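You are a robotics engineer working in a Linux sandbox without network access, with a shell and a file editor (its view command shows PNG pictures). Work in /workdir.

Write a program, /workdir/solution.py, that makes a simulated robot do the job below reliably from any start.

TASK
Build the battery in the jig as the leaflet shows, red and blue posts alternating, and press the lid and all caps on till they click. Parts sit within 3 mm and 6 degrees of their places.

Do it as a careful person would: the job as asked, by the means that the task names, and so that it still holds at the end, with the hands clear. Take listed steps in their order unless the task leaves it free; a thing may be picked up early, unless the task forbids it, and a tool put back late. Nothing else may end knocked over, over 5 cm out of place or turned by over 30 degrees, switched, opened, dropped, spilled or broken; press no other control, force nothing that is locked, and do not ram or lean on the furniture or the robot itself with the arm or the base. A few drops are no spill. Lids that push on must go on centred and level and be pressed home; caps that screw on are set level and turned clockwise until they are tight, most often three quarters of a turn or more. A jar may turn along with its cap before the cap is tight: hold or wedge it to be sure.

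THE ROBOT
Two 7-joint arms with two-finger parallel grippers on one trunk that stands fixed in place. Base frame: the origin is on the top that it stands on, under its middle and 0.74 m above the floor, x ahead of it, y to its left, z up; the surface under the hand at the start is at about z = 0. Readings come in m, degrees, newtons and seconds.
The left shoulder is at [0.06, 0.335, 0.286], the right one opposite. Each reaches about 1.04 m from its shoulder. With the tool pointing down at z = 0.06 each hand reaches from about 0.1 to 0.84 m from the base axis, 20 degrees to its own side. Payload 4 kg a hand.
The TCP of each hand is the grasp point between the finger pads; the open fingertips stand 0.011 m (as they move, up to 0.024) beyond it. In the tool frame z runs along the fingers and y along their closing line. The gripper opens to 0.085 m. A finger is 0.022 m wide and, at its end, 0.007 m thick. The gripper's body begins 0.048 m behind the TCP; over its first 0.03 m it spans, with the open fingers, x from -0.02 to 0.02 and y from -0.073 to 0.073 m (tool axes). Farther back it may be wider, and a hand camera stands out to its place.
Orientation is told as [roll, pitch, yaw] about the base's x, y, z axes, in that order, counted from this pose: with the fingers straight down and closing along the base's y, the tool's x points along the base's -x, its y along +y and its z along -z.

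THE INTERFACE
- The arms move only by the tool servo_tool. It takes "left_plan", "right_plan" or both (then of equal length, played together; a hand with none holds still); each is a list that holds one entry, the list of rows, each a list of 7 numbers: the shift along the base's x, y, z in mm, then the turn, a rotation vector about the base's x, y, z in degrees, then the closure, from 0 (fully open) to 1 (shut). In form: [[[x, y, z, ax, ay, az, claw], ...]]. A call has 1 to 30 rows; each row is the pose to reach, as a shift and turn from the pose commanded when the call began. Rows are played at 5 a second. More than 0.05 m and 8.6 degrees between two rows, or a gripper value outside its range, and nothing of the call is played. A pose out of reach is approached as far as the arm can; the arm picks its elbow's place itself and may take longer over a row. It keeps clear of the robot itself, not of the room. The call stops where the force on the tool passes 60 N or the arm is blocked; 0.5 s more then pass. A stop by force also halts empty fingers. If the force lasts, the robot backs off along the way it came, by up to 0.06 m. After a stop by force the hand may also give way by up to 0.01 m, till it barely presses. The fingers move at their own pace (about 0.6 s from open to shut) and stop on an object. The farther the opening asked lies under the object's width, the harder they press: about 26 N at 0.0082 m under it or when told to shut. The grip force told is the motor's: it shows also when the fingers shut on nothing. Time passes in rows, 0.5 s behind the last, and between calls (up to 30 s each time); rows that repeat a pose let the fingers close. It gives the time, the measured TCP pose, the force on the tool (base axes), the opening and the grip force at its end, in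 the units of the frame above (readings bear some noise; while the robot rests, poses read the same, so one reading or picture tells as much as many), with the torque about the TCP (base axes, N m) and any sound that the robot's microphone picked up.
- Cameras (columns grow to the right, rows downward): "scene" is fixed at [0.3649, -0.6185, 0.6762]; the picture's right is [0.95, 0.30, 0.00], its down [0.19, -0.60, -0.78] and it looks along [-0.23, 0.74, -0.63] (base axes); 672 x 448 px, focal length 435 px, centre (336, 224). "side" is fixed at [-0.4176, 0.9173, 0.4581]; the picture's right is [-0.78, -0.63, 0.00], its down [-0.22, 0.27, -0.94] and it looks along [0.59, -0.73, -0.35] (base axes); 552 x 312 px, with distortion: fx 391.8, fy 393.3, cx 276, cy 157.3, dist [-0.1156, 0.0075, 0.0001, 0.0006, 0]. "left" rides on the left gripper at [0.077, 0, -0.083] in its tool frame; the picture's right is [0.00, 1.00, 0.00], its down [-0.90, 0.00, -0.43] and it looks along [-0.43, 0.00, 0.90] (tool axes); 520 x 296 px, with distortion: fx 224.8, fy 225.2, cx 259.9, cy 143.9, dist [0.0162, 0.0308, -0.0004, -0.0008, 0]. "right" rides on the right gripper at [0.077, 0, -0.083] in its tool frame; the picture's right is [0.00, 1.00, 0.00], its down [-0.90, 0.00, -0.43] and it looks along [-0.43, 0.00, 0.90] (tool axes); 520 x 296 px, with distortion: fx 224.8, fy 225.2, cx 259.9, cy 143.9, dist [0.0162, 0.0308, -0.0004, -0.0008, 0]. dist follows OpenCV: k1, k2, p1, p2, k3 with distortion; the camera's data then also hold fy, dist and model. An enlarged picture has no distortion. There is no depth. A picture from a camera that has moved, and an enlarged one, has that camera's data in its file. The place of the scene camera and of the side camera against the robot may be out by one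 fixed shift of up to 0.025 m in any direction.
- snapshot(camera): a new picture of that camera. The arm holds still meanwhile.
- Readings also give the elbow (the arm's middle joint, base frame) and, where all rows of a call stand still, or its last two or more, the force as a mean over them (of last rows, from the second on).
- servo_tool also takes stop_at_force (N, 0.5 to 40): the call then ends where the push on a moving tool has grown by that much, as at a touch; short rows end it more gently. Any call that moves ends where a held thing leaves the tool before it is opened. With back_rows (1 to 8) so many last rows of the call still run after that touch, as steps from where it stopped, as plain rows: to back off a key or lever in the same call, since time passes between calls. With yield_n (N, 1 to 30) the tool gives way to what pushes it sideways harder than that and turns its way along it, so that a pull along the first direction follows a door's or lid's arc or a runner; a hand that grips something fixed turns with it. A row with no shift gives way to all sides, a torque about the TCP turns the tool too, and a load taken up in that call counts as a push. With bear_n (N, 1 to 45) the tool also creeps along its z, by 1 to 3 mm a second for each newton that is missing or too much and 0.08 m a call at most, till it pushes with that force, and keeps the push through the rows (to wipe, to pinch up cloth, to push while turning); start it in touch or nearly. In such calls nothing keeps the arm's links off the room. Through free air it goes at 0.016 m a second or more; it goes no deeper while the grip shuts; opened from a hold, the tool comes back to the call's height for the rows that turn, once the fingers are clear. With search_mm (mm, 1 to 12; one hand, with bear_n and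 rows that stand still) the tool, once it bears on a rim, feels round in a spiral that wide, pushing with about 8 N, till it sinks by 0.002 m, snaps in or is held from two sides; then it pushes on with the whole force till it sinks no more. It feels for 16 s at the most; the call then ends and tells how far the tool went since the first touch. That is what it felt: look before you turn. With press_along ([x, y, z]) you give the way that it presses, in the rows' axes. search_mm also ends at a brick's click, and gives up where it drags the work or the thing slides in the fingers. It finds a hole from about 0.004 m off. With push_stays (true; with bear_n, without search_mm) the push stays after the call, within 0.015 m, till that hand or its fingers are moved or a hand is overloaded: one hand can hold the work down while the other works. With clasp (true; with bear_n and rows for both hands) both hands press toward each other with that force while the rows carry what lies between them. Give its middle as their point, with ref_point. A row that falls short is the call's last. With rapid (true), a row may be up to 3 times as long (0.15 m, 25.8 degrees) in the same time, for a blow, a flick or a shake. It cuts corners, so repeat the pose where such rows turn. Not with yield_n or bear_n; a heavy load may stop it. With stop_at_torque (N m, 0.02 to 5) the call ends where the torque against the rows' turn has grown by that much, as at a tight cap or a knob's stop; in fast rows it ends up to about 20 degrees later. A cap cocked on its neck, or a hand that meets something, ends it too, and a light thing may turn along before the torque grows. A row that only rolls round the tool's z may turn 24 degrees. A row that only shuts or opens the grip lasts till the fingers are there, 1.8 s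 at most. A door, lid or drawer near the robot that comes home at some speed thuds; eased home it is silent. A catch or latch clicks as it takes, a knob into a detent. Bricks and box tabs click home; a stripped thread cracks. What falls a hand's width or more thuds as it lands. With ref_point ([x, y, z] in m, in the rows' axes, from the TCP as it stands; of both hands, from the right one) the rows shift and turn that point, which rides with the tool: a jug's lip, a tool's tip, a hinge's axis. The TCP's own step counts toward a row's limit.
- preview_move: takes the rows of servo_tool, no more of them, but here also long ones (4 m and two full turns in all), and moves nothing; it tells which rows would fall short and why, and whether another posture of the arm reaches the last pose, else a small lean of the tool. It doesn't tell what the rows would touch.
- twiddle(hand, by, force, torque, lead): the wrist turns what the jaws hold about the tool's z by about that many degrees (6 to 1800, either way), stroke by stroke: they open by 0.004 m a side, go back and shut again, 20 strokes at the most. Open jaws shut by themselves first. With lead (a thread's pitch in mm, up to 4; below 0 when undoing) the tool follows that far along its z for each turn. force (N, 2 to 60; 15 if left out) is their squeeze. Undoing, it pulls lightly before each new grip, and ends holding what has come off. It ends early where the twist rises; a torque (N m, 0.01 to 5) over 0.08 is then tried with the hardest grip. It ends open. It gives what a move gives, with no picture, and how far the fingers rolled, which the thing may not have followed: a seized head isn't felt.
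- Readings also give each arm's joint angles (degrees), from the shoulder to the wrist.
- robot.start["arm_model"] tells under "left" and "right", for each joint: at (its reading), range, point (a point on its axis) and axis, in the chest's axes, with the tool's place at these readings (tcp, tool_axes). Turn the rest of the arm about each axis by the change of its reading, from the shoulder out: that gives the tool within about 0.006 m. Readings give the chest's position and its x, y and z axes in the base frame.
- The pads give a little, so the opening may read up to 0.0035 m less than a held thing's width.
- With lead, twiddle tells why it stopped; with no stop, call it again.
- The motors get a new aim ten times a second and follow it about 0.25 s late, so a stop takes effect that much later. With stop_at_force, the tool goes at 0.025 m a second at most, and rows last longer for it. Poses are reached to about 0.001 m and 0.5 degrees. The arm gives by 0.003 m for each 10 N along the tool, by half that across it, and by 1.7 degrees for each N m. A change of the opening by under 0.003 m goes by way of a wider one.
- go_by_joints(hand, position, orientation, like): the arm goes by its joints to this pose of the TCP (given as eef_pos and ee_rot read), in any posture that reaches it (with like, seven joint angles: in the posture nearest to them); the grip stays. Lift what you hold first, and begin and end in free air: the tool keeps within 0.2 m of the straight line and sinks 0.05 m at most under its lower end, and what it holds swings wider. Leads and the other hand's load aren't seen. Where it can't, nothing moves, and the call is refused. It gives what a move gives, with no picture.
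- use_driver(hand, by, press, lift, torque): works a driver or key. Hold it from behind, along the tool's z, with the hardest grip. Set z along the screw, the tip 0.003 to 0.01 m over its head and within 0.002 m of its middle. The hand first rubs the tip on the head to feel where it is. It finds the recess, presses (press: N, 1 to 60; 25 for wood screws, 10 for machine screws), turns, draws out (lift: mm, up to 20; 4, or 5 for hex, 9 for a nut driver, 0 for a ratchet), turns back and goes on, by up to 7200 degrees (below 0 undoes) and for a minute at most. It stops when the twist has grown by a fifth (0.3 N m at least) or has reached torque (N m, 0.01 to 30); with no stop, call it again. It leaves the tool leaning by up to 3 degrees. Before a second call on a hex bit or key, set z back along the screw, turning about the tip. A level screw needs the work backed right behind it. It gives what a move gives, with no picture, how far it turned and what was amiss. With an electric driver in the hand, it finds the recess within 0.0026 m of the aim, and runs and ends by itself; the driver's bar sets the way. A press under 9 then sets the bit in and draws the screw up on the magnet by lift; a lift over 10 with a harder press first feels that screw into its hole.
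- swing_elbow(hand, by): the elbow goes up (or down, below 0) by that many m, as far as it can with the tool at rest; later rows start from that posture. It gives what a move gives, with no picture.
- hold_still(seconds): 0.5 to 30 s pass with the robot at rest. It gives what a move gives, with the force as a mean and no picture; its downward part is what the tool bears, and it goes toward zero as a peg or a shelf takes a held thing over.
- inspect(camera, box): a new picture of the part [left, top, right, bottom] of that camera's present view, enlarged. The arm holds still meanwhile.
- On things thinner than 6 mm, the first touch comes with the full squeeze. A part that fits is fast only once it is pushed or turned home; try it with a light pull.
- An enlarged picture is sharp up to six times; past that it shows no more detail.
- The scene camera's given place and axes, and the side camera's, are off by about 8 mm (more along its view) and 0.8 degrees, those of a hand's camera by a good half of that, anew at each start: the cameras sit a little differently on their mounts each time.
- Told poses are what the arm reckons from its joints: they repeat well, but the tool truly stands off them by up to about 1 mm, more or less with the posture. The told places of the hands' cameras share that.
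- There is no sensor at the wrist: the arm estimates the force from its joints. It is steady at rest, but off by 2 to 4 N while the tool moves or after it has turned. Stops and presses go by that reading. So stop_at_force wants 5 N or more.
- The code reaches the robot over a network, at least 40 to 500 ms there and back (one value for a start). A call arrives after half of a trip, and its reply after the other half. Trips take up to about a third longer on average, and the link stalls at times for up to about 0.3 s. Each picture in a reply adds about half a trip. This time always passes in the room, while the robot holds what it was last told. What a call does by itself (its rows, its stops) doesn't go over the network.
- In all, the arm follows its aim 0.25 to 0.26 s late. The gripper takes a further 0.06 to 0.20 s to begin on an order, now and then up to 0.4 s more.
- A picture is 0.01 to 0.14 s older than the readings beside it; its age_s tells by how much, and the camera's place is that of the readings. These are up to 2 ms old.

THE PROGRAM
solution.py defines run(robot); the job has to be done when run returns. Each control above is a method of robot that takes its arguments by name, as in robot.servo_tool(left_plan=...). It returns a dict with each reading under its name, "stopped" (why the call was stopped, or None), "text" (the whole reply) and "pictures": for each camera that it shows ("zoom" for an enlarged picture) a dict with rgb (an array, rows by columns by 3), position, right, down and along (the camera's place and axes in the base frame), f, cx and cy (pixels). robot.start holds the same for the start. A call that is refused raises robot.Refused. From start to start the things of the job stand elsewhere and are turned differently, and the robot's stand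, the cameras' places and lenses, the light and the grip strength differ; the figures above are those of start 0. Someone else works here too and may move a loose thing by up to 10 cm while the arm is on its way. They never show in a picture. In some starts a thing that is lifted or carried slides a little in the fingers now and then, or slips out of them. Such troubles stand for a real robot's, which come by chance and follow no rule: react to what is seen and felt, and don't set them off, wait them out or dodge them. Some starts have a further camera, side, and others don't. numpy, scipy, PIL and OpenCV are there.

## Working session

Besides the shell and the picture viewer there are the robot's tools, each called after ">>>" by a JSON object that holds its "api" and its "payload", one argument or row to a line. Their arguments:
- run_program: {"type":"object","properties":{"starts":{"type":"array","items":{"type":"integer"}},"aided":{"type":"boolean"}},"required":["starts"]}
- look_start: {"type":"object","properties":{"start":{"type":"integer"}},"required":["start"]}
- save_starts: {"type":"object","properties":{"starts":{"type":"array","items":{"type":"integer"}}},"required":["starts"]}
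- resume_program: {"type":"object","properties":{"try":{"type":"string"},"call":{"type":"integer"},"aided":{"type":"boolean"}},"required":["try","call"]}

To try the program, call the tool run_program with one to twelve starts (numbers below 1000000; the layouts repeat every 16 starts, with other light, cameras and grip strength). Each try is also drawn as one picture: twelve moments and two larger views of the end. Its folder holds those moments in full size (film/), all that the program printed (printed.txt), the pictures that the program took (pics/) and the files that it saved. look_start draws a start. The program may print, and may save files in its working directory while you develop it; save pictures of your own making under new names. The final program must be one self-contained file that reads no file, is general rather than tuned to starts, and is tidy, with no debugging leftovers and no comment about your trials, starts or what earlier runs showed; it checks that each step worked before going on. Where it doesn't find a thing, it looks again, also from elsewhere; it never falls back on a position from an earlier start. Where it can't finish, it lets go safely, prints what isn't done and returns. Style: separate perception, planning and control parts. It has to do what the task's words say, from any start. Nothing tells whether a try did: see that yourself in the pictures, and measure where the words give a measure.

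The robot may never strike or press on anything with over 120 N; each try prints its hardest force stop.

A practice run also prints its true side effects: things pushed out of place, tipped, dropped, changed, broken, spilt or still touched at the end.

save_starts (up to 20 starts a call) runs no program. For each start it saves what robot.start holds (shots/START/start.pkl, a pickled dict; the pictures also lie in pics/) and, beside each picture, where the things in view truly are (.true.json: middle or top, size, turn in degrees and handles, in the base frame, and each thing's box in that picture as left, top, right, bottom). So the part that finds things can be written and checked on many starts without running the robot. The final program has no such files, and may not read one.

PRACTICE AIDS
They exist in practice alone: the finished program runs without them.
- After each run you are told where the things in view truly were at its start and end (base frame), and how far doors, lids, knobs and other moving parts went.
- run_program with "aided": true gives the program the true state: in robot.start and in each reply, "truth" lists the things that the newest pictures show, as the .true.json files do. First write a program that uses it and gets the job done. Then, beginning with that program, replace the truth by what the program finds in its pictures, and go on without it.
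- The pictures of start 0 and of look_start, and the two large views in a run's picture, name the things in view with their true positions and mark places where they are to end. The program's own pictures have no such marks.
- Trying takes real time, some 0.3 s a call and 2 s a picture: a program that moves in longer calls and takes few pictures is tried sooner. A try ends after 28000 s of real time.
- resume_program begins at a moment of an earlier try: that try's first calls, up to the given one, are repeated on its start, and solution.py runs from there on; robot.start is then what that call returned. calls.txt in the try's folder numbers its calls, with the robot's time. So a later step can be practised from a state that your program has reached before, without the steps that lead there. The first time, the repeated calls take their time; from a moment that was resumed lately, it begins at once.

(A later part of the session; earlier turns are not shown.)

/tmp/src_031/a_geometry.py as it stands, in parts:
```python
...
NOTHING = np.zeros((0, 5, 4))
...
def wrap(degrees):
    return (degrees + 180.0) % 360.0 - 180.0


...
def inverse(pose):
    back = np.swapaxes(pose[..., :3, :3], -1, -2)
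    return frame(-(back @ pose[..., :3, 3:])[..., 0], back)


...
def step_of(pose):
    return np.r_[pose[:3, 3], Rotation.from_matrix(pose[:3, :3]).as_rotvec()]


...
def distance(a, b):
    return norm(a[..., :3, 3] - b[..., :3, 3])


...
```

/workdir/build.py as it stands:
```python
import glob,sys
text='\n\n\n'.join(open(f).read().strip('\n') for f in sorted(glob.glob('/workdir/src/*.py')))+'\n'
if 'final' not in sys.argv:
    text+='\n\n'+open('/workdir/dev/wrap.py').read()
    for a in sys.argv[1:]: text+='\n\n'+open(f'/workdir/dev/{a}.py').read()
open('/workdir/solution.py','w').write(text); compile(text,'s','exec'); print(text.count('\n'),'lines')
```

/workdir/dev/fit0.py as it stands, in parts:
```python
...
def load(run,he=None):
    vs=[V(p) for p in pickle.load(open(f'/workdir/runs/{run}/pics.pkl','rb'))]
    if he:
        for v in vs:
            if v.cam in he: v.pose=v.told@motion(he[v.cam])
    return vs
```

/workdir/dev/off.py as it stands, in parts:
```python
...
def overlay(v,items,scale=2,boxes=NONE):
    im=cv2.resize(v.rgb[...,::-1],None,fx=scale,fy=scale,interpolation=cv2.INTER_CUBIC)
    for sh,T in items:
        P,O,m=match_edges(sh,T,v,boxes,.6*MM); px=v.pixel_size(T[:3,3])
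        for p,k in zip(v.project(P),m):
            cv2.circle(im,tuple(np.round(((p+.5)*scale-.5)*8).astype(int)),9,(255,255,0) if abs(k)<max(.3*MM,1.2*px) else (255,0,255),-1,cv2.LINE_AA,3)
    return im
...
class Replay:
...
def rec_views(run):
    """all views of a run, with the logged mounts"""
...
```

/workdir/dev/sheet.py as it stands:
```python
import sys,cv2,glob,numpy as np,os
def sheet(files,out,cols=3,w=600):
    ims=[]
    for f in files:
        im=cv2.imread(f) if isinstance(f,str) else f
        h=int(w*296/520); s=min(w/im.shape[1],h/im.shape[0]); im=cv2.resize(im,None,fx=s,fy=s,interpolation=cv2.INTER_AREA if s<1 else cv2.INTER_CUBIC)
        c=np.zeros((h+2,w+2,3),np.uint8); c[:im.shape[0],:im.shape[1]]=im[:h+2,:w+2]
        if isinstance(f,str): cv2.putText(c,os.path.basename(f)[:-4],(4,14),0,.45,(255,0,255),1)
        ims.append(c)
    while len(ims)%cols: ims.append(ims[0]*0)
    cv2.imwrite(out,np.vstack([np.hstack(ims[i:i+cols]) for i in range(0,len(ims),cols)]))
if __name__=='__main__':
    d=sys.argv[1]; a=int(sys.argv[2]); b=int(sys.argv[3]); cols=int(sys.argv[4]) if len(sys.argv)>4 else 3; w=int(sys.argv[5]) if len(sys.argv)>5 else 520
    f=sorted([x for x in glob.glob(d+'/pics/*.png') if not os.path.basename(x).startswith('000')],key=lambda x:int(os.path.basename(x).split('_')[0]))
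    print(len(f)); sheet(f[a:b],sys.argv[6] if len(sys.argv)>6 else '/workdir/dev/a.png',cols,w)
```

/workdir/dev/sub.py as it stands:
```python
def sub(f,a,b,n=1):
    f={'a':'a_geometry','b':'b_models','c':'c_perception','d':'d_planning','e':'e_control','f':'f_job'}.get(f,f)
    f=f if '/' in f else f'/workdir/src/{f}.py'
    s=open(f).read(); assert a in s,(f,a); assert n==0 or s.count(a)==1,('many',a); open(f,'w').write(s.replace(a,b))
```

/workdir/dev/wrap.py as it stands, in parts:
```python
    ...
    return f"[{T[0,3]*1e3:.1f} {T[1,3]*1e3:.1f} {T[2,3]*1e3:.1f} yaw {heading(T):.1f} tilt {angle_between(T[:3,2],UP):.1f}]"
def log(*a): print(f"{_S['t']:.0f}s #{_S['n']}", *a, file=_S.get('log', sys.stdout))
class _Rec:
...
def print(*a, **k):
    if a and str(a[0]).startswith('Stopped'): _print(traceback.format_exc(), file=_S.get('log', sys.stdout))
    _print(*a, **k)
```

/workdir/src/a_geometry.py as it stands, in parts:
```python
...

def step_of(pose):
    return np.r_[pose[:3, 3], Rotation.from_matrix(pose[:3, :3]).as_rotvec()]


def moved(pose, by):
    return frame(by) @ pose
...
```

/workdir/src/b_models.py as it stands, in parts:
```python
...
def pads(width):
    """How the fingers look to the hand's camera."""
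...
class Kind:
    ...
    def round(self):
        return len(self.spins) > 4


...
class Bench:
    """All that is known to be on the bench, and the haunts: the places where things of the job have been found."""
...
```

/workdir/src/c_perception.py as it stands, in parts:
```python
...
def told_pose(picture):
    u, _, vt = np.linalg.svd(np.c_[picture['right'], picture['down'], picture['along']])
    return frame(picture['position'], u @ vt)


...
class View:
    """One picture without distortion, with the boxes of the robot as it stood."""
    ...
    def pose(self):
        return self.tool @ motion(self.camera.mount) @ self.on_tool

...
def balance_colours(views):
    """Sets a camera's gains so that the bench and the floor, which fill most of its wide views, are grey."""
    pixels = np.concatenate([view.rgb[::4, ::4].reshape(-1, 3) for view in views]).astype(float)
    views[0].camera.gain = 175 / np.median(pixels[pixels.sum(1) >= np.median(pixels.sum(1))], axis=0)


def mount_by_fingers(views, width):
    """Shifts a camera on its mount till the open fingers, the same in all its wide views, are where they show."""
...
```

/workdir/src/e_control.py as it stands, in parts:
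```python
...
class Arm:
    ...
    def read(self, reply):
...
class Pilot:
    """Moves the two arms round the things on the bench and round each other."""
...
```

```bash
cd /workdir && cat > dev/sheet2.py <<'E'
import sys,glob,os,cv2,numpy as np
run,a,b=sys.argv[1],int(sys.argv[2]),int(sys.argv[3]); cols=int(sys.argv[4]) if len(sys.argv)>4 else 4
fs=[f for f in sorted(glob.glob(f'/workdir/runs/{run}/pics/*_zoom.png'),key=lambda f:int(os.path.basename(f).split('_')[0])) if a<=int(os.path.basename(f).split('_')[0])<=b]
W=1600//cols; H=W*296//520
ims=[]
for f in fs:
    im=cv2.resize(cv2.imread(f),(W,H),interpolation=cv2.INTER_AREA); cv2.putText(im,os.path.basename(f).split('_')[0],(4,18),0,0.6,(255,0,255),2); ims.append(im)
while len(ims)%cols: ims.append(np.zeros((H,W,3),np.uint8))
cv2.imwrite('/workdir/tmp_sheet.png',np.vstack([np.hstack(ims[i:i+cols]) for i in range(0,len(ims),cols)])); print(len(fs))
E
python3 dev/sheet2.py 042_start160 340 400 4; sed -n '285,420p' runs/042_start160/calls.txt | awk '{printf "%s:%s:%s ", $1,$2,substr($4,1,3)}'
```

```text
16
285:634.9:ser 286:635.0:ins 287:639.2:ser 288:640.6:ser 289:645.3:ser 290:646.5:ser 291:646.6:ins 292:647.1:ins 293:649.2:ser 294:653.7:ser 295:654.9:ser 296:656.3:ser 297:656.4:ins 298:657.9:ser 299:658.0:ins 300:661.2:ser 301:662.9:ser 302:667.5:ser 303:668.7:ser 304:668.8:ins 305:669.4:ins 306:671.4:ser 307:675.6:ser 308:676.8:ser 309:678.2:ser 310:678.3:ins 311:679.9:ser 312:680.0:ins 313:683.3:ser 314:684.7:ser 315:689.3:ser 316:690.6:ser 317:690.7:ins 318:691.2:ins 319:693.1:ser 320:697.5:ser 321:698.9:ser 322:700.3:ser 323:700.4:ins 324:702.2:ser 325:702.3:ins 326:705.4:ser 327:707.1:ser 328:711.7:ser 329:713.0:ser 330:713.1:ins 331:713.7:ins 332:715.9:ser 333:719.7:ser 334:737.3:ser 335:738.9:ser 336:740.3:ser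 337:740.4:ins 338:742.1:ser 339:742.1:ins 340:745.5:ser 341:747.4:ser 342:752.1:ser 343:753.3:ser 344:753.4:ins 345:753.8:ins 346:755.9:ser 347:760.5:ser 348:761.6:ser 349:763.0:ser 350:763.1:ins 351:768.8:ser 352:772.6:ser 353:777.3:ser 354:781.9:ser 355:783.1:swi 356:783.2:ins 357:786.5:ser 358:788.2:ser 359:792.8:ser 360:798.5:ser 361:803.0:ser 362:804.8:swi 363:804.9:ins 364:814.1:ins 365:823.0:ser 366:823.1:ins 367:825.0:ser 368:830.8:ser 369:831.9:ser 370:833.3:ser 371:833.4:ins 372:839.5:ser 373:841.0:swi 374:845.9:ser 375:846.0:ins 376:850.0:ser 377:851.7:ser 378:856.4:ser 379:860.0:ser 380:860.1:ins 381:860.5:ins 382:862.6:ser 383:867.1:ser 384:868.3:ser 385:869.7:ser 386:869.8:ins 387:873.7:ser 388:877.3:ser 389:881.9:ser 390:886.5:ser 391:886.6:ins 392:889.7:ser 393:891.1:ser 394:895.8:ser 395:902.1:ser 396:903.0:swi 397:907.8:ser 398:909.9:swi 399:910.0:ins 400:916.7:ins 401:919.5:ser 402:919.6:ins 403:920.0:ins 404:922.1:ser 405:927.0:ser 406:928.5:ser 407:929.8:ser 408:930.0:ins 409:936.5:ser 410:938.1:swi 411:943.6:ser 412:948.8:ser 413:950.5:swi 414:950.6:ins 415:953.6:ser 416:954.9:ser 417:957.2:ser 418:962.8:ser 419:962.9:ins 420:963.1:ins 
```

View /workdir/tmp_sheet.png

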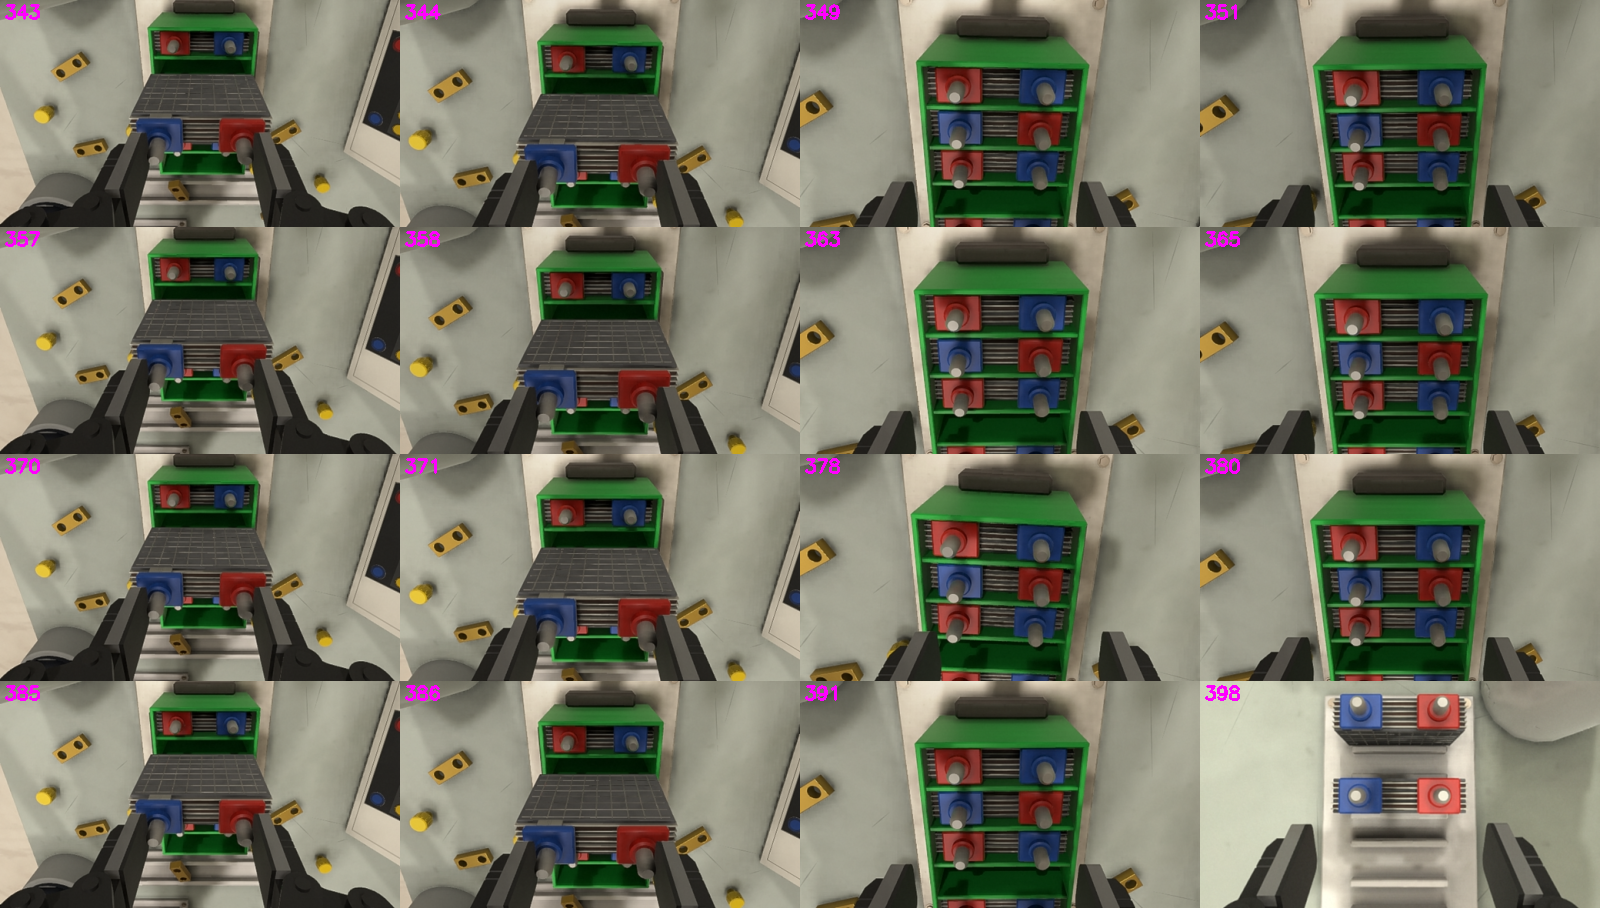

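```bash
cd /workdir && python3 - <<'E'
exec(open('dev/sub.py').read())
sub('a','''def step_of(pose):
    return np.r_[pose[:3, 3], Rotation.from_matrix(pose[:3, :3]).as_rotvec()]


''','')
w=open('dev/wrap.py').read()
w=w.replace("def log(*a)","def step_of(pose):\n    return np.r_[pose[:3, 3], Rotation.from_matrix(pose[:3, :3]).as_rotvec()]\ndef log(*a)",1)
open('dev/wrap.py','w').write(w)
E
python3 build.py; python3 dev/sheet2.py 042_start160 665 760 6
```

```text
2404 lines
28
```

View /workdir/tmp_sheet.png

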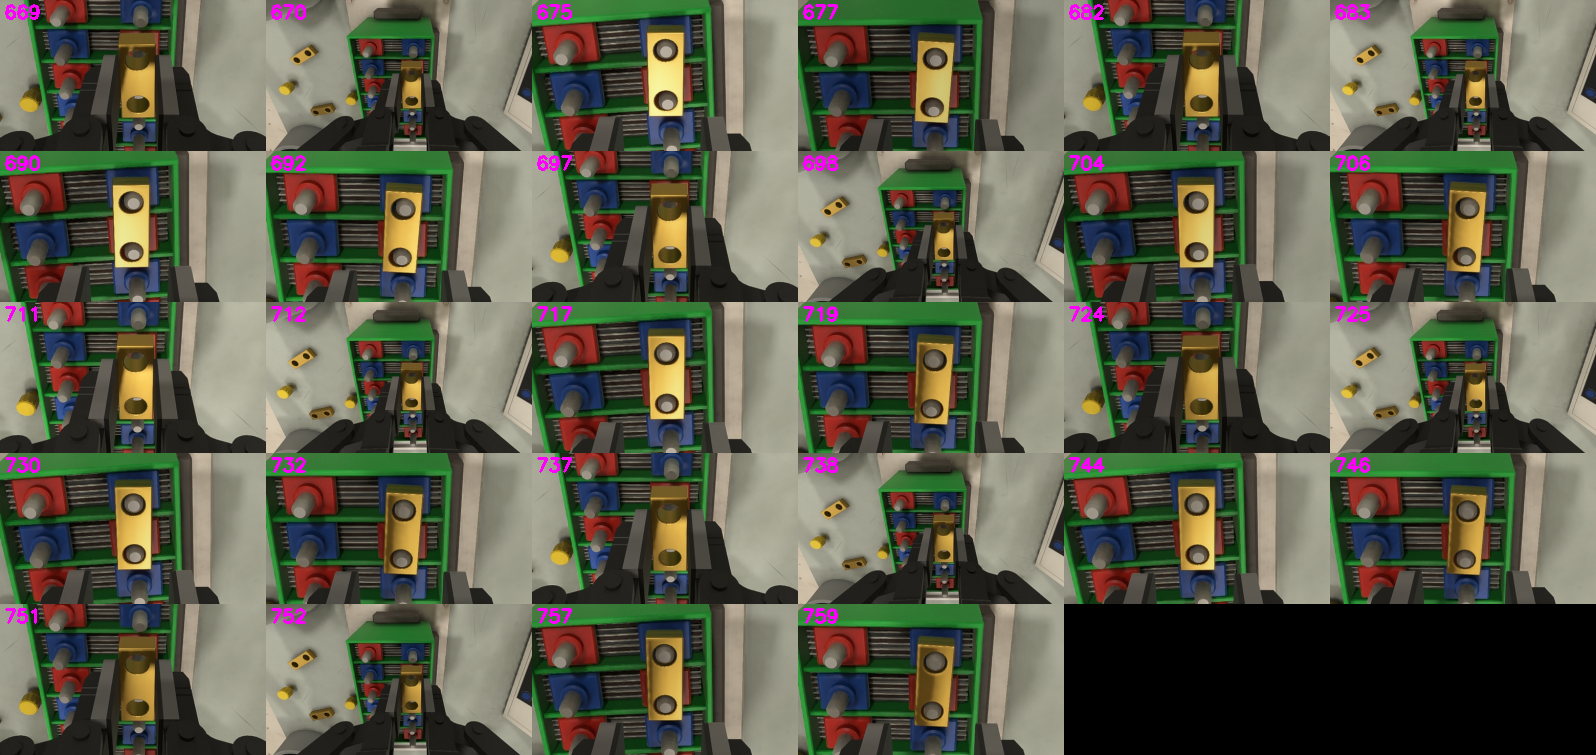

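>>> {"api": "run_program", "payload": {
  "starts": [160]
}}

```text
start 160: the program ran to its end; ended at 1337 s after 589 calls; force stops 0; side effects: none; picture: runs/043_start160/film.png
truly, at the start (base frame, m): plate group middle [0.17, 0.61, 0.05], turned -90.0 degrees; plate group middle [0.17, 0.562, 0.05], turned -90.0 degrees; plate group middle [0.17, 0.514, 0.05], turned -90.0 degrees; plate group middle [0.17, 0.466, 0.05], turned -90.0 degrees; plate group middle [0.17, 0.418, 0.05], turned -90.0 degrees; plate group middle [0.17, 0.37, 0.05], turned -90.0 degrees; cell link middle [0.304, 0.122, 0.005], turned 37.0 degrees; cell link middle [0.307, -0.021, 0.005], turned -125.0 degrees; cell link middle [0.047, 0.212, 0.005], turned -150.0 degrees; cell link middle [0.05, 0.097, 0.005], turned -166.0 degrees; cell link middle [0.166, 0.032, 0.017], turned 108.0 degrees; battery lid middle [0.314, -0.179, 0.02], turned -76.0 degrees; vent cap middle [0.008, 0.154, 0.011], turned 88.0 degrees; vent cap middle [0.161, -0.302, 0.011], turned 94.0 degrees; vent cap middle [-0.008, -0.127, 0.011], turned 141.0 degrees; vent cap middle [0.366, 0.043, 0.011], turned 80.0 degrees
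truly, at the end (base frame, m): plate group middle [0.201, 0.261, 0.055], turned -90.0 degrees; plate group middle [0.2, 0.212, 0.055], turned -90.0 degrees; plate group middle [0.2, 0.163, 0.055], turned -90.0 degrees; plate group middle [0.199, 0.238, 0.055], turned 90.0 degrees; plate group middle [0.2, 0.188, 0.055], turned 90.0 degrees; plate group middle [0.201, 0.139, 0.055], turned 90.0 degrees; cell link middle [0.222, 0.201, 0.091], turned -90.0 degrees; cell link middle [0.222, 0.25, 0.091], turned -90.0 degrees; cell link middle [0.178, 0.176, 0.091], turned 90.0 degrees; battery lid middle [0.2, 0.201, 0.097], turned -90.0 degrees; vent cap middle [0.207, 0.139, 0.118], turned 81.0 degrees; vent cap middle [0.206, 0.164, 0.118], turned -41.0 degrees; vent cap middle [0.206, 0.188, 0.118], turned 55.0 degrees; vent cap middle [0.206, 0.237, 0.118], turned 107.0 degrees; vent cap middle [0.206, 0.213, 0.118], turned -128.0 degrees; vent cap middle [0.206, 0.262, 0.118], turned -146.0 degrees
vent cap of cell 2: a vent cap has gone
The battery is built.
```

```bash
cd /workdir; ls -la --time-style=full-iso runs/043_start160 | head -12; grep -n -E "calibrate|find_case|add case" runs/043_start160/log.txt; grep -E "refit|put |take |lower|DONE|TROUBLE" runs/043_start160/log.txt | cut -c1-170 | head -120
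```

```text
total 41408
drwxr-xr-x   4 agent agent     4096 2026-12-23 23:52:37.203459986 +0000 .
drwxr-xr-x 210 agent agent    12288 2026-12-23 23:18:10.811552786 +0000 ..
-rw-r--r--   1 agent agent    13045 1970-01-01 00:00:00.000000000 +0000 calls.txt
drwxr-xr-x   2 agent agent     4096 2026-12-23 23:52:37.155459989 +0000 film
-rw-r--r--   1 agent agent  1445537 1970-01-01 00:00:00.000000000 +0000 film.png
-rw-r--r--   1 agent agent  4047530 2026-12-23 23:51:42.467462445 +0000 fits.pkl
-rw-r--r--   1 agent agent    54216 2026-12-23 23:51:46.620781779 +0000 log.txt
drwxr-xr-x   2 agent agent    16384 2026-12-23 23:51:42.419783379 +0000 pics
-rw-r--r--   1 agent agent       62 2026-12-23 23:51:46.620781779 +0000 printed.txt
-rw-r--r--   1 agent agent 35963677 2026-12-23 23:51:46.620781779 +0000 rec.pkl
-rw-r--r--   1 agent agent   121140 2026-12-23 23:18:10.819382278 +0000 solution.py
29:62s #49 find_case [200.0 200.1 2.0 yaw 0.1 tilt 0.0] 0.85 cpu 2.9
30:62s #49 calibrate [array([ 4.88, -0.43, -7.1 , -7.54, -1.94,  0.14]), array([ 3.79,  2.19, -0.21,  3.05,  4.33,  5.25])] 
31:62s #49 add case [200.5 199.9 -0.3 yaw -0.1 tilt 0.0] 
67:164s #119 calibrate [array([ 4.88, -0.43, -7.1 , -6.76, -0.73,  1.51]), array([ 3.79,  2.19, -0.21,  0.89,  5.1 ,  1.55])] cpu 0.6
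164s #119 take left plate group [168.9 612.8 6.0 yaw -0.6 tilt 0.0] w 53 lean 0 in tool [ 0.   0.  96.3]
198s #121   refit  plate group sup 0.82 [170.5 611.5 5.7 yaw 0.1 tilt 0.2] moved [ 1.6 -1.3 -0.3] [-0.1 -0.2 -0.7] 
208s #124 put left bench [420.0 -82.4 4.0 yaw -45.0 tilt 0.0] lean 0
225s #128   refit held plate group sup 0.82 [421.2 -83.5 98.2 yaw -45.5 tilt 0.7] moved [ 1.4 -0.3 -0.9] [-0.2  0.3  0.1] 
233s #130 lower off [ 0.1 -0.5 -4.9] 
236s #133   refit  plate group sup 0.81 [419.6 -83.4 -0.3 yaw -44.6 tilt 0.1] moved [-0.4 -1.  -0.3] [-0.   0.1 -0.4] 
236s #133 take right plate group [419.7 -83.4 0.0 yaw -44.6 tilt 0.0] w 53 lean 0 in tool [ 0.   0.  96.3]
247s #136   refit  plate group sup 0.85 [419.8 -83.5 -0.3 yaw -44.5 tilt 0.2] moved [ 0.1 -0.1 -0.3] [-0.   0.2 -0. ] 
256s #139 put right seat [199.8 262.1 11.9 yaw 0.0 tilt 0.0] lean 0
261s #141   refit held plate group sup 0.83 [200.7 261.7 106.3 yaw 0.1 tilt 0.9] moved [ 0.6  0.6 -1.3] [-0.1  0.5  0.1] 
261s #142   refit  case sup 1.00 [200.4 200.6 0.8 yaw -0.1 tilt 0.0] moved [ 0.7 -0.   0.9] [-0.   0.   0.1] 
268s #144 lower off [ 0.5  0.4 -2.2] 
271s #147   refit  plate group sup 0.91 [200.9 261.7 11.3 yaw -0.0 tilt 0.1] moved [ 0.3 -0.5 -0.2] [-0.  -0.  -0.1] 
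271s #147 fill DONE plate group in cell 1 clicks 0 cpu 20.4
271s #147 take left plate group [169.7 562.9 6.0 yaw -0.1 tilt 0.0] w 53 lean 15 in tool [-20.6   0.   93.6]
293s #152   refit  plate group sup 0.79 [170.3 563.3 5.8 yaw 0.0 tilt 0.1] moved [ 0.6  0.4 -0.2] [-0.  -0.1 -0.1] 
303s #155 put left bench [420.0 -82.4 4.0 yaw -45.0 tilt 0.0] lean 15
324s #159   refit held plate group sup 0.77 [421.9 -84.0 98.3 yaw -44.8 tilt 0.4] moved [ 1.3 -0.5 -1.4] [-0.   0.2 -0.1] 
332s #161 lower off [ 0.1 -0.1 -5.5] 
335s #164   refit  plate group sup 0.86 [419.7 -83.0 -0.2 yaw -45.2 tilt 0.0] moved [-0.3 -0.5 -0.2] [-0.   0.   0.2] 
335s #164 take right plate group [419.7 -82.9 0.0 yaw -45.2 tilt 0.0] w 53 lean 0 in tool [ 0.   0.  96.3]
346s #167   refit  plate group sup 0.82 [419.7 -82.5 -0.3 yaw -45.4 tilt 0.1] moved [ 0.   0.4 -0.3] [0.  0.1 0.3] 
356s #170 put right seat [199.8 212.9 11.9 yaw 0.0 tilt 0.0] lean 0
360s #172   refit held plate group sup 0.86 [201.0 213.5 105.8 yaw 0.3 tilt 0.4] moved [ 0.4  0.5 -1.3] [-0.   0.3 -0. ] 
360s #173   refit  case sup 1.00 [200.4 200.7 0.8 yaw 0.2 tilt 0.0] moved [0.6 0.  0.9] [ 0.   0.  -0.2] 
367s #175 lower off [ 0.2  0.4 -2.2] 
370s #178   refit  plate group sup 0.90 [200.7 212.9 11.4 yaw 0.0 tilt 0.1] moved [ 0.3 -0.1 -0.2] [-0.  -0.1  0.1] 
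370s #178 fill DONE plate group in cell 3 clicks 0 cpu 23.5
370s #178 take left plate group [170.0 514.4 6.0 yaw 0.1 tilt 0.0] w 53 lean 15 in tool [-20.6   0.   93.6]
390s #183   refit  plate group sup 0.82 [170.6 515.3 5.9 yaw 0.1 tilt 0.1] moved [ 0.7  0.9 -0.1] [-0.  -0.1 -0.1] 
400s #186 put left bench [420.0 -82.4 4.0 yaw -45.0 tilt 0.0] lean 15
414s #190   refit held plate group sup 0.79 [420.9 -82.0 98.3 yaw -45.0 tilt 0.1] moved [ 0.1  0.1 -1.6] [-0.1  0.2  0.1] 
421s #192 lower off [ 0.6 -0.6 -5.8] 
424s #195   refit  plate group sup 0.83 [420.1 -83.3 -0.2 yaw -45.0 tilt 0.0] moved [ 0.1 -0.9 -0.2] [ 0.  0. -0.] 
424s #195 take right plate group [420.1 -83.3 0.0 yaw -45.0 tilt 0.0] w 53 lean 0 in tool [ 0.  -0.  96.3]
435s #198   refit  plate group sup 0.81 [420.3 -83.2 -0.2 yaw -45.2 tilt 0.2] moved [ 0.2  0.2 -0.2] [0.  0.2 0.2] 
445s #201 put right seat [199.8 163.7 11.9 yaw 0.0 tilt 0.0] lean 0
448s #203   refit held plate group sup 0.87 [198.8 163.7 106.6 yaw -0.0 tilt 0.4] moved [ 0.8  0.1 -1.1] [ 0.1  0.3 -0. ] 
448s #204   refit  case sup 1.00 [200.7 201.0 0.5 yaw 0.1 tilt 0.0] moved [0.9 0.3 0.6] [ 0.   0.  -0.1] 
455s #206 lower off [-0.2  0.3 -1.7] 
458s #209   refit  plate group sup 0.90 [200.3 164.0 11.2 yaw -0.3 tilt 0.1] moved [-0.5 -0.1 -0.2] [-0.  -0.1  0.3] 
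458s #209 fill DONE plate group in cell 5 clicks 0 cpu 13.4
458s #209 take left plate group [170.0 466.2 6.0 yaw -0.1 tilt 0.0] w 53 lean 30 in tool [-47.7   0.   85.6]
470s #214   refit  plate group sup 0.76 [170.5 466.7 5.9 yaw -0.1 tilt 0.1] moved [ 0.4  0.5 -0.1] [ 0.   0.1 -0.1] 
479s #217 put left seat [199.8 237.5 11.9 yaw -180.0 tilt 0.0] lean 30
489s #220   refit held plate group sup 0.76 [201.0 252.6 107.8 yaw 179.7 tilt 11.2] moved [ 0.7 15.1 -0.4] [-0.1 11.2 -0.1] 
489s #221   refit  case sup 1.00 [200.4 199.1 0.3 yaw 0.1 tilt 0.0] moved [ 0.6 -1.5  0.3] [ 0.   0.  -0.1] 
489s #221 put left bench [420.0 -82.4 4.0 yaw 135.0 tilt 0.0] lean 19
505s #223   refit held plate group sup 0.75 [420.4 -82.4 100.0 yaw 135.4 tilt 0.2] moved [-0.   0.6  0.2] [ 0.1 -0.  -0.1] 
519s #225 lower off [-0.3 -0.6 -5.5] 
522s #228   refit  plate group sup 0.89 [420.5 -82.7 -0.2 yaw 135.3 tilt 0.0] moved [ 0.5 -0.3 -0.2] [ 0.1 -0.  -0.3] 
522s #228 take right plate group [420.5 -82.7 0.0 yaw 135.3 tilt 0.0] w 53 lean 0 in tool [ 0.  -0.  96.3]
536s #233   refit  plate group sup 0.83 [422.1 -81.6 -0.3 yaw 135.2 tilt 0.2] moved [ 1.6  1.1 -0.3] [0.  0.2 0.1] 
545s #236 put right seat [199.8 237.5 11.9 yaw -180.0 tilt 0.0] lean 0
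549s #238   refit held plate group sup 0.88 [201.5 238.1 107.0 yaw -179.8 tilt 0.3] moved [ 1.2  0.4 -0.9] [-0.1  0.3 -0.1] 
549s #239   refit  case sup 1.00 [200.4 200.7 1.0 yaw 0.1 tilt 0.0] moved [0.6 0.  1. ] [ 0.   0.  -0.1] 
556s #241 lower off [-0.7  0.6 -1.6] 
559s #244   refit  plate group sup 0.85 [199.9 238.2 11.9 yaw -179.8 tilt 0.1] moved [-0.4  0.7 -0.4] [ 0.   0.  -0.1] 
559s #244 fill DONE plate group in cell 2 clicks 0 cpu 21.0
559s #244 take left plate group [170.3 418.4 6.0 yaw 0.2 tilt 0.0] w 53 lean 30 in tool [-47.8   0.   85.6]
579s #251   refit  plate group sup 0.90 [170.4 418.7 5.7 yaw -0.1 tilt 0.1] moved [ 0.1  0.3 -0.3] [-0.1  0.1  0.2] 
589s #254 put left seat [199.8 188.3 11.9 yaw -180.0 tilt 0.0] lean 30
600s #258   refit held plate group sup 0.77 [199.8 208.1 108.5 yaw -179.8 tilt 14.4] moved [ 0.2 19.6  0.6] [ 0.1 14.4 -0.4] 
600s #259   refit  case sup 1.00 [200.2 199.0 0.4 yaw 0.0 tilt 0.0] moved [ 0.4 -1.6  0.5] [ 0.  0. -0.] 
600s #259 put left bench [420.0 -42.4 4.0 yaw 180.0 tilt 0.0] lean 16
617s #262   refit held plate group sup 0.82 [420.0 -42.5 100.6 yaw -179.9 tilt 0.4] moved [-0.1 -0.4  0.6] [ 0.  -0.5  0.1] 
625s #264 lower off [-0.5 -0.6 -5.6] 
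628s #267   refit  plate group sup 0.85 [420.0 -42.1 -0.2 yaw 179.5 tilt 0.1] moved [-0.   0.3 -0.2] [-0.2 -0.   0.5] 
628s #267 take right plate group [419.9 -42.1 0.0 yaw 179.5 tilt 0.0] w 53 lean 0 in tool [ 0.  -0.  96.3]
640s #271   refit  plate group sup 0.84 [420.9 -39.7 -0.3 yaw 179.5 tilt 0.1] moved [ 1.   2.4 -0.3] [-0.   0.1  0. ] 
650s #274 put right seat [199.8 188.3 11.9 yaw -180.0 tilt 0.0] lean 0
654s #276   refit held plate group sup 0.90 [200.4 188.9 106.6 yaw 179.9 tilt 0.5] moved [ 0.9  0.5 -1.3] [-0.1  0.5  0. ] 
654s #277   refit  case sup 1.00 [201.0 201.0 0.5 yaw -0.1 tilt 0.0] moved [1.2 0.3 0.6] [0.  0.  0.1] 
661s #279 lower off [-0.   0.1 -1.8] 
664s #282   refit  plate group sup 0.88 [200.4 188.5 11.2 yaw -179.6 tilt 0.1] moved [-0.6 -0.1 -0.2] [-0.  -0.1 -0.5] 
664s #282 fill DONE plate group in cell 4 clicks 0 cpu 14.6
664s #282 take left plate group [170.3 370.8 6.0 yaw -0.0 tilt 0.0] w 53 lean 45 in tool [-64.2   0.   73. ]
685s #289   refit  plate group sup 0.85 [170.5 370.0 5.8 yaw -0.1 tilt 0.3] moved [ 0.1 -0.8 -0.2] [-0.1  0.3  0.1] 
694s #292 put left seat [199.8 139.1 11.9 yaw -180.0 tilt 0.0] lean 45
708s #297   refit held plate group sup 0.73 [200.6 178.4 116.9 yaw -180.0 tilt 30.1] moved [ 0.7 39.2  8.8] [ 0.3 30.1 -0.2] 
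708s #298   refit  case sup 1.00 [200.5 199.4 0.6 yaw -0.0 tilt 0.0] moved [ 0.7 -1.2  0.7] [-0.  0.  0.] 
708s #298 put left bench [420.0 -42.4 4.0 yaw 180.0 tilt 0.0] lean 15
723s #300   refit held plate group sup 0.82 [420.1 -43.2 99.3 yaw -179.7 tilt 0.6] moved [-0.5 -1.1  0.3] [-0.  -0.6 -0.2] 
731s #302 lower off [ 0.1  0.1 -4.9] 
734s #305   refit  plate group sup 0.83 [420.4 -41.7 -0.2 yaw 179.8 tilt 0.1] moved [ 0.4  0.7 -0.2] [-0.1 -0.1  0.2] 
734s #305 take left plate group [420.4 -41.6 0.0 yaw 179.8 tilt 0.0] w 53 lean 15 in tool [-20.6  -0.   93.6]
736s #307   refit  plate group sup 0.86 [420.7 -41.6 -0.2 yaw 179.6 tilt 0.1] moved [ 0.4  0.1 -0.2] [-0.1 -0.   0.1] 
745s #310 put left seat [199.8 139.1 11.9 yaw -180.0 tilt 0.0] lean 15
748s #312   refit held plate group sup 0.78 [200.4 139.5 106.1 yaw -179.9 tilt 0.8] moved [ 0.4 -0.1 -2.1] [ 0.1  0.7 -0.2] 
748s #313   refit  case sup 1.00 [200.2 199.0 1.1 yaw 0.1 tilt 0.0] moved [ 0.4 -1.6  1.2] [ 0.  -0.  -0.1] 
756s #315 lower off [-0.3 -0.3 -3.1] 
758s #318   refit  plate group sup 0.87 [200.3 137.5 11.1 yaw 179.8 tilt 0.1] moved [ 0.  -0.  -0.1] [-0.1  0.1  0.2] 
758s #318 fill DONE plate group in cell 6 clicks 0 cpu 14.9
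758s #318 take right cell link [46.1 212.4 5.0 yaw -150.0 tilt 0.0] w 16 lean 15 in tool [-0.   0.  23.3]
776s #323   refit  cell link sup 0.90 [46.2 213.0 4.9 yaw -149.6 tilt 0.2] moved [ 0.   0.6 -0.1] [ 0.1  0.2 -0.4] 
784s #326 put right seat [222.1 249.9 89.9 yaw -90.0 tilt 0.0] lean 15
790s #329   refit held cell link sup 0.95 [221.7 250.2 128.0 yaw -90.4 tilt 4.0] moved [-0.9 -0.2  0.5] [0.6 4.  0.4] 
790s #330   refit  case sup 1.00 [198.9 199.5 0.3 yaw 0.1 tilt 0.0] moved [-0.9 -1.1  0.4] [ 0.   0.  -0.1] 
795s #332 lower off [0.  0.5 2.1] 
797s #335   refit  cell link sup 0.87 [221.3 249.1 90.3 yaw -89.8 tilt 0.2] moved [ 0.1  0.4 -2.5] [ 0.1  0.2 -0.2] 
797s #335 fill DONE cell link 1-2 clicks 0 cpu 2.1
797s #335 take right cell link [304.2 122.1 5.0 yaw 37.5 tilt 180.0] w 16 lean 15 in tool [ 0.   0.  23.3]
805s #338   refit  cell link sup 0.95 [304.8 121.9 4.9 yaw 37.7 tilt 180.0] moved [ 0.6 -0.2 -0.1] [ 0.1 -0.  -0.2] 
812s #341 put right seat [222.1 200.7 89.9 yaw -90.0 tilt 180.0] lean 15
818s #343   refit held cell link sup 0.97 [221.6 200.7 126.5 yaw -89.9 tilt 178.9] moved [-0.4  0.  -0.7] [-0.6  0.9  0.2] 
818s #344   refit  case sup 1.00 [199.3 200.0 1.1 yaw 0.1 tilt 0.0] moved [-0.5 -0.7  1.1] [ 0.   0.  -0.1] 
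823s #346 lower off [ 0.   1.2 -0.4] 
826s #349   refit  cell link sup 0.90 [221.7 200.4 90.9 yaw -89.8 tilt 179.9] moved [ 0.1  0.4 -0.9] [ 0.1  0.1 -0.2] 
826s #349 fill DONE cell link 3-4 clicks 0 cpu 1.4
826s #349 take left cell link [165.3 32.4 15.5 yaw -72.1 tilt 163.4] w 16 lean 17 in tool [ 0.   0.  20.8]
857s #359   refit  cell link sup 1.00 [166.2 31.1 15.6 yaw -71.9 tilt 163.5] moved [ 0.9 -1.2  0.2] [ 0.1 -0.1 -0.2] 
864s #362 put left seat [222.1 151.5 89.9 yaw 90.0 tilt 180.0] lean 0
871s #365   refit held cell link sup 0.93 [223.2 151.7 127.8 yaw 89.9 tilt 179.6] moved [ 1.1 -0.   0.4] [ 0.3 -0.1 -0.2] 
871s #366   refit  case sup 0.99 [200.2 200.8 0.8 yaw 0.2 tilt 0.0] moved [0.4 0.2 0.9] [-0.   0.  -0.2] 
875s #368 lower off [-0.3  0.5 -0.6] 
878s #371   refit  cell link sup 0.82 [222.5 151.9 90.8 yaw 90.5 tilt 179.8] moved [-0.1  0.2 -0.3] [-0.   0.2 -0.3] 
878s #371 fill DONE cell link 5-6 clicks 0 cpu 1.2
878s #371 take right cell link [307.7 -20.3 5.0 yaw 54.8 tilt 180.0] w 16 lean 0 in tool [15.  -0.  20.8]
890s #375   refit  cell link sup 0.99 [306.9 -19.8 5.0 yaw 54.8 tilt 179.9] moved [-0.8  0.5  0. ] [-0.   0.1  0.1] 
897s #378 put right seat [177.6 225.3 90.0 yaw 90.0 tilt 180.0] lean 0
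```

```bash
cd /workdir && cat dev/off.py | head -50; ls runs/042_start160/pics | head -70 | grep png | tr '\n' ' '; cat runs/042_start160/pics/$(ls runs/042_start160/pics | grep zoom.json | head -1); cat runs/042_start160/pics/000_right.json
```

```text
# offline helpers on top of the final modules
import sys,os,pickle,time,glob,json
sys.path.insert(0,'/workdir/dev')
for _f in sorted(glob.glob('/workdir/src/*.py')): exec(compile(open(_f).read(),_f,'exec'))
from sheet import sheet
np.set_printoptions(precision=4,suppress=True,linewidth=170)
NONE=np.zeros((0,5,4))
def old_views(run):
    ps=pickle.load(open(f'/workdir/runs/{run}/pics.pkl','rb')); cams={}; out=[]
    for p in ps:
        if p['cam'] not in('left','right'): continue
        tool=p['tool'] if 'tool' in p else frame(p['read'][p['cam']+'_eef_pos'],Rotation.from_euler('xyz',p['read'][p['cam']+'_ee_rot'],degrees=True).as_matrix()@np.diag([-1.,1,-1]))
        w=p['read'][p['cam']+'_grip_width'] if 'read' in p else .085
        c=cams.setdefault(p['cam'],Camera(p,tool)); v=View(p,c,tool,placed(tool,hand_boxes(w,0.)[:6])); v.tag=p['tag']; v.tool=tool; v.width=w; out.append(v)
    return out,cams
def overlay(v,items,scale=2,boxes=NONE):
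    im=cv2.resize(v.rgb[...,::-1],None,fx=scale,fy=scale,interpolation=cv2.INTER_CUBIC)
    for sh,T in items:
        P,O,m=match_edges(sh,T,v,boxes,.6*MM); px=v.pixel_size(T[:3,3])
        for p,k in zip(v.project(P),m):
            cv2.circle(im,tuple(np.round(((p+.5)*scale-.5)*8).astype(int)),9,(255,255,0) if abs(k)<max(.3*MM,1.2*px) else (255,0,255),-1,cv2.LINE_AA,3)
    return im
def records(run):
    out=[]
    with open(f'/workdir/runs/{run}/rec.pkl','rb') as f:
        while True:
            try: out.append(pickle.load(f))
            except Exception: return out
def decode(r): return dict(r,pictures={k:dict(p,rgb=cv2.imdecode(p['rgb'],1)) for k,p in r['pictures'].items()})
class Replay:
    class Refused(Exception): pass
    def __init__(s,run): s.rec=records(run); s.start=decode(s.rec[0][2]); s.i=0
    def __getattr__(s,name):
        def call(**kw):
            s.i+=1; n,k,r=s.rec[s.i]; assert n==name,(s.i,n,name)
            if 'refused' in r: raise s.Refused(r['refused'])
            return decode(r)
        return call
def rec_views(run):
    """all views of a run, with the logged mounts"""
    rp=Replay(run); bench=Bench(); pilot=Pilot(rp,bench); vs=[]
    for i,(n,kw,r) in enumerate(rp.rec):
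        if 'left_eef_pos' in r:
            for a in pilot.arms: a.read(r)
        if n=='inspect':
            a=pilot.arms[kw['camera']=='right']
            v=View(decode(r)['pictures']['zoom'],a.camera,a.tool,np.concatenate([a.body(len(FINGERS)),pilot.other(a).body()])); v.n=i; v.tool=a.tool; v.width=a.width; v.wide=kw['box'][2]-kw['box'][0]>=519; vs.append(v)
    for l in open(f'/workdir/runs/{run}/log.txt'):
        if ' calibrate [' in l:
            for a,m in zip(pilot.arms,eval(l[l.index('['):l.rindex(']')+1].replace('array','np.array'))): a.camera.mount=m*1e-3
000_left.png 000_right.png 000_scene.png 000_side.png 008_zoom.png 010_zoom.png 012_zoom.png 015_zoom.png 017_zoom.png 019_zoom.png 023_zoom.png 026_zoom.png 030_zoom.png 035_zoom.png 037_zoom.png 040_zoom.png 042_zoom.png 045_zoom.png 049_zoom.png 052_zoom.png 056_zoom.png 059_zoom.png 065_zoom.png 066_zoom.png 067_zoom.png 068_zoom.png 069_zoom.png 070_zoom.png 071_zoom.png 072_zoom.png 073_zoom.png 077_zoom.png 078_zoom.png 079_zoom.png 080_zoom.png {"position": [0.1241, 0.0116, 0.4675], "right": [0.5873, -0.8094, -0.0036], "down": [-0.8094, -0.5873, 0.0072], "along": [-0.008, -0.0012, -1.0], "f": 227.4, "cx": 259.3, "cy": 143.5, "age_s": 0.023}{"position": [0.2996, 0.002, 0.3701], "right": [-0.0014, 1.0, -0.0003], "down": [0.9027, 0.0013, 0.4303], "along": [0.4303, 0.0003, -0.9027], "f": 224.8, "cx": 259.9, "cy": 143.9, "fy": 225.2, "dist": [0.0162, 0.0308, -0.0004, -0.0008, 0], "model": "radial", "age_s": 0.042}
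```

```bash
cd /workdir && cat > dev/t90.py <<'E'
exec(open('/workdir/dev/off.py').read())
r=rec_views('043_start160'); vs=r[0] if isinstance(r,tuple) else r
rp=Replay('043_start160'); pilot=Pilot(rp,Bench())
wide=[v for v in vs if v.n<=49]
print([(v.n,round(v.focal,1)) for v in wide])
fs=sorted(glob.glob('/workdir/runs/042_start160/pics/*_zoom.json'))[:len(wide)]
new=[]
for v,f in zip(wide,fs):
    p=json.load(open(f)); p['rgb']=cv2.imread(f[:-4]+'png')[...,::-1].copy()
    tool=told_pose(p)@inverse(v.on_tool); print(os.path.basename(f),round(distance(tool,v.tool)*1e3,1),end='; ')
    new.append(View(p,v.camera,tool,v.robot))
cams=[wide[0].camera,wide[-1].camera]
ims=[]
for name,views in (('043',wide),('042',new)):
    for c in cams:
        own=[v for v in views if v.camera is c]; balance_colours(own)
        for w in (0.085,0.0853,0.0856):
            s=mount_by_fingers(own,w); print('\n',name,w,round(s,2),c.mount*1e3,end='')
        v=copy.copy(own[0]); v.rgb=np.percentile([o.rgb for o in own],70,axis=0).astype(np.uint8); v.robot=NOTHING
        ims.append(overlay(v,[(pads(.0853),v.tool)],3)[500:])
cv2.imwrite('/workdir/tmp_sheet.png',np.vstack(ims))
pickle.dump((wide,new),open('/tmp/w160.pkl','wb'))
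E
timeout 200 python3 dev/t90.py
```

```text
[(6, 227.4), (8, 227.4), (10, 227.4), (12, 227.4), (14, 227.4), (16, 227.4), (19, 227.4), (22, 227.4), (25, 227.4), (29, 227.4), (31, 227.4), (33, 227.4), (35, 227.4), (38, 227.4), (41, 227.4), (44, 227.4), (46, 227.4), (49, 227.4)]
008_zoom.json 0.2; 010_zoom.json 1.1; 012_zoom.json 1.0; 015_zoom.json 0.7; 017_zoom.json 0.7; 019_zoom.json 0.3; 023_zoom.json 0.7; 026_zoom.json 0.4; 030_zoom.json 0.4; 035_zoom.json 1.3; 037_zoom.json 0.5; 040_zoom.json 0.7; 042_zoom.json 1.0; 045_zoom.json 0.6; 049_zoom.json 0.9; 052_zoom.json 0.5; 056_zoom.json 1.3; 059_zoom.json 0.6; 
 043 0.085 0.99 [ 4.7931 -0.4301 -6.9476  0.      0.      0.    ]
 043 0.0853 0.99 [ 5.0492 -0.4344 -7.4155  0.      0.      0.    ]
 043 0.0856 0.99 [ 5.3031 -0.4397 -7.872   0.      0.      0.    ]
 043 0.085 0.99 [ 3.7065  2.1873 -0.0594  0.      0.      0.    ]
 043 0.0853 0.67 [ 8.222   4.8177 -6.0419  0.      0.      0.    ]
 043 0.0856 0.67 [ 8.4321 -0.0539 -6.3995  0.      0.      0.    ]
 042 0.085 0.98 [ 4.7884 -0.4267 -6.9599  0.      0.      0.    ]
 042 0.0853 0.98 [ 5.0452 -0.4335 -7.4357  0.      0.      0.    ]
 042 0.0856 0.98 [ 5.2991 -0.4358 -7.8989  0.      0.      0.    ]
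 042 0.085 1.0 [ 3.7063  2.1905 -0.0725  0.      0.      0.    ]
 042 0.0853 0.67 [ 8.2654  4.7869 -5.9607  0.      0.      0.    ]
 042 0.0856 0.67 [ 8.4244 -0.0499 -6.3936  0.      0.      0.    ]
```

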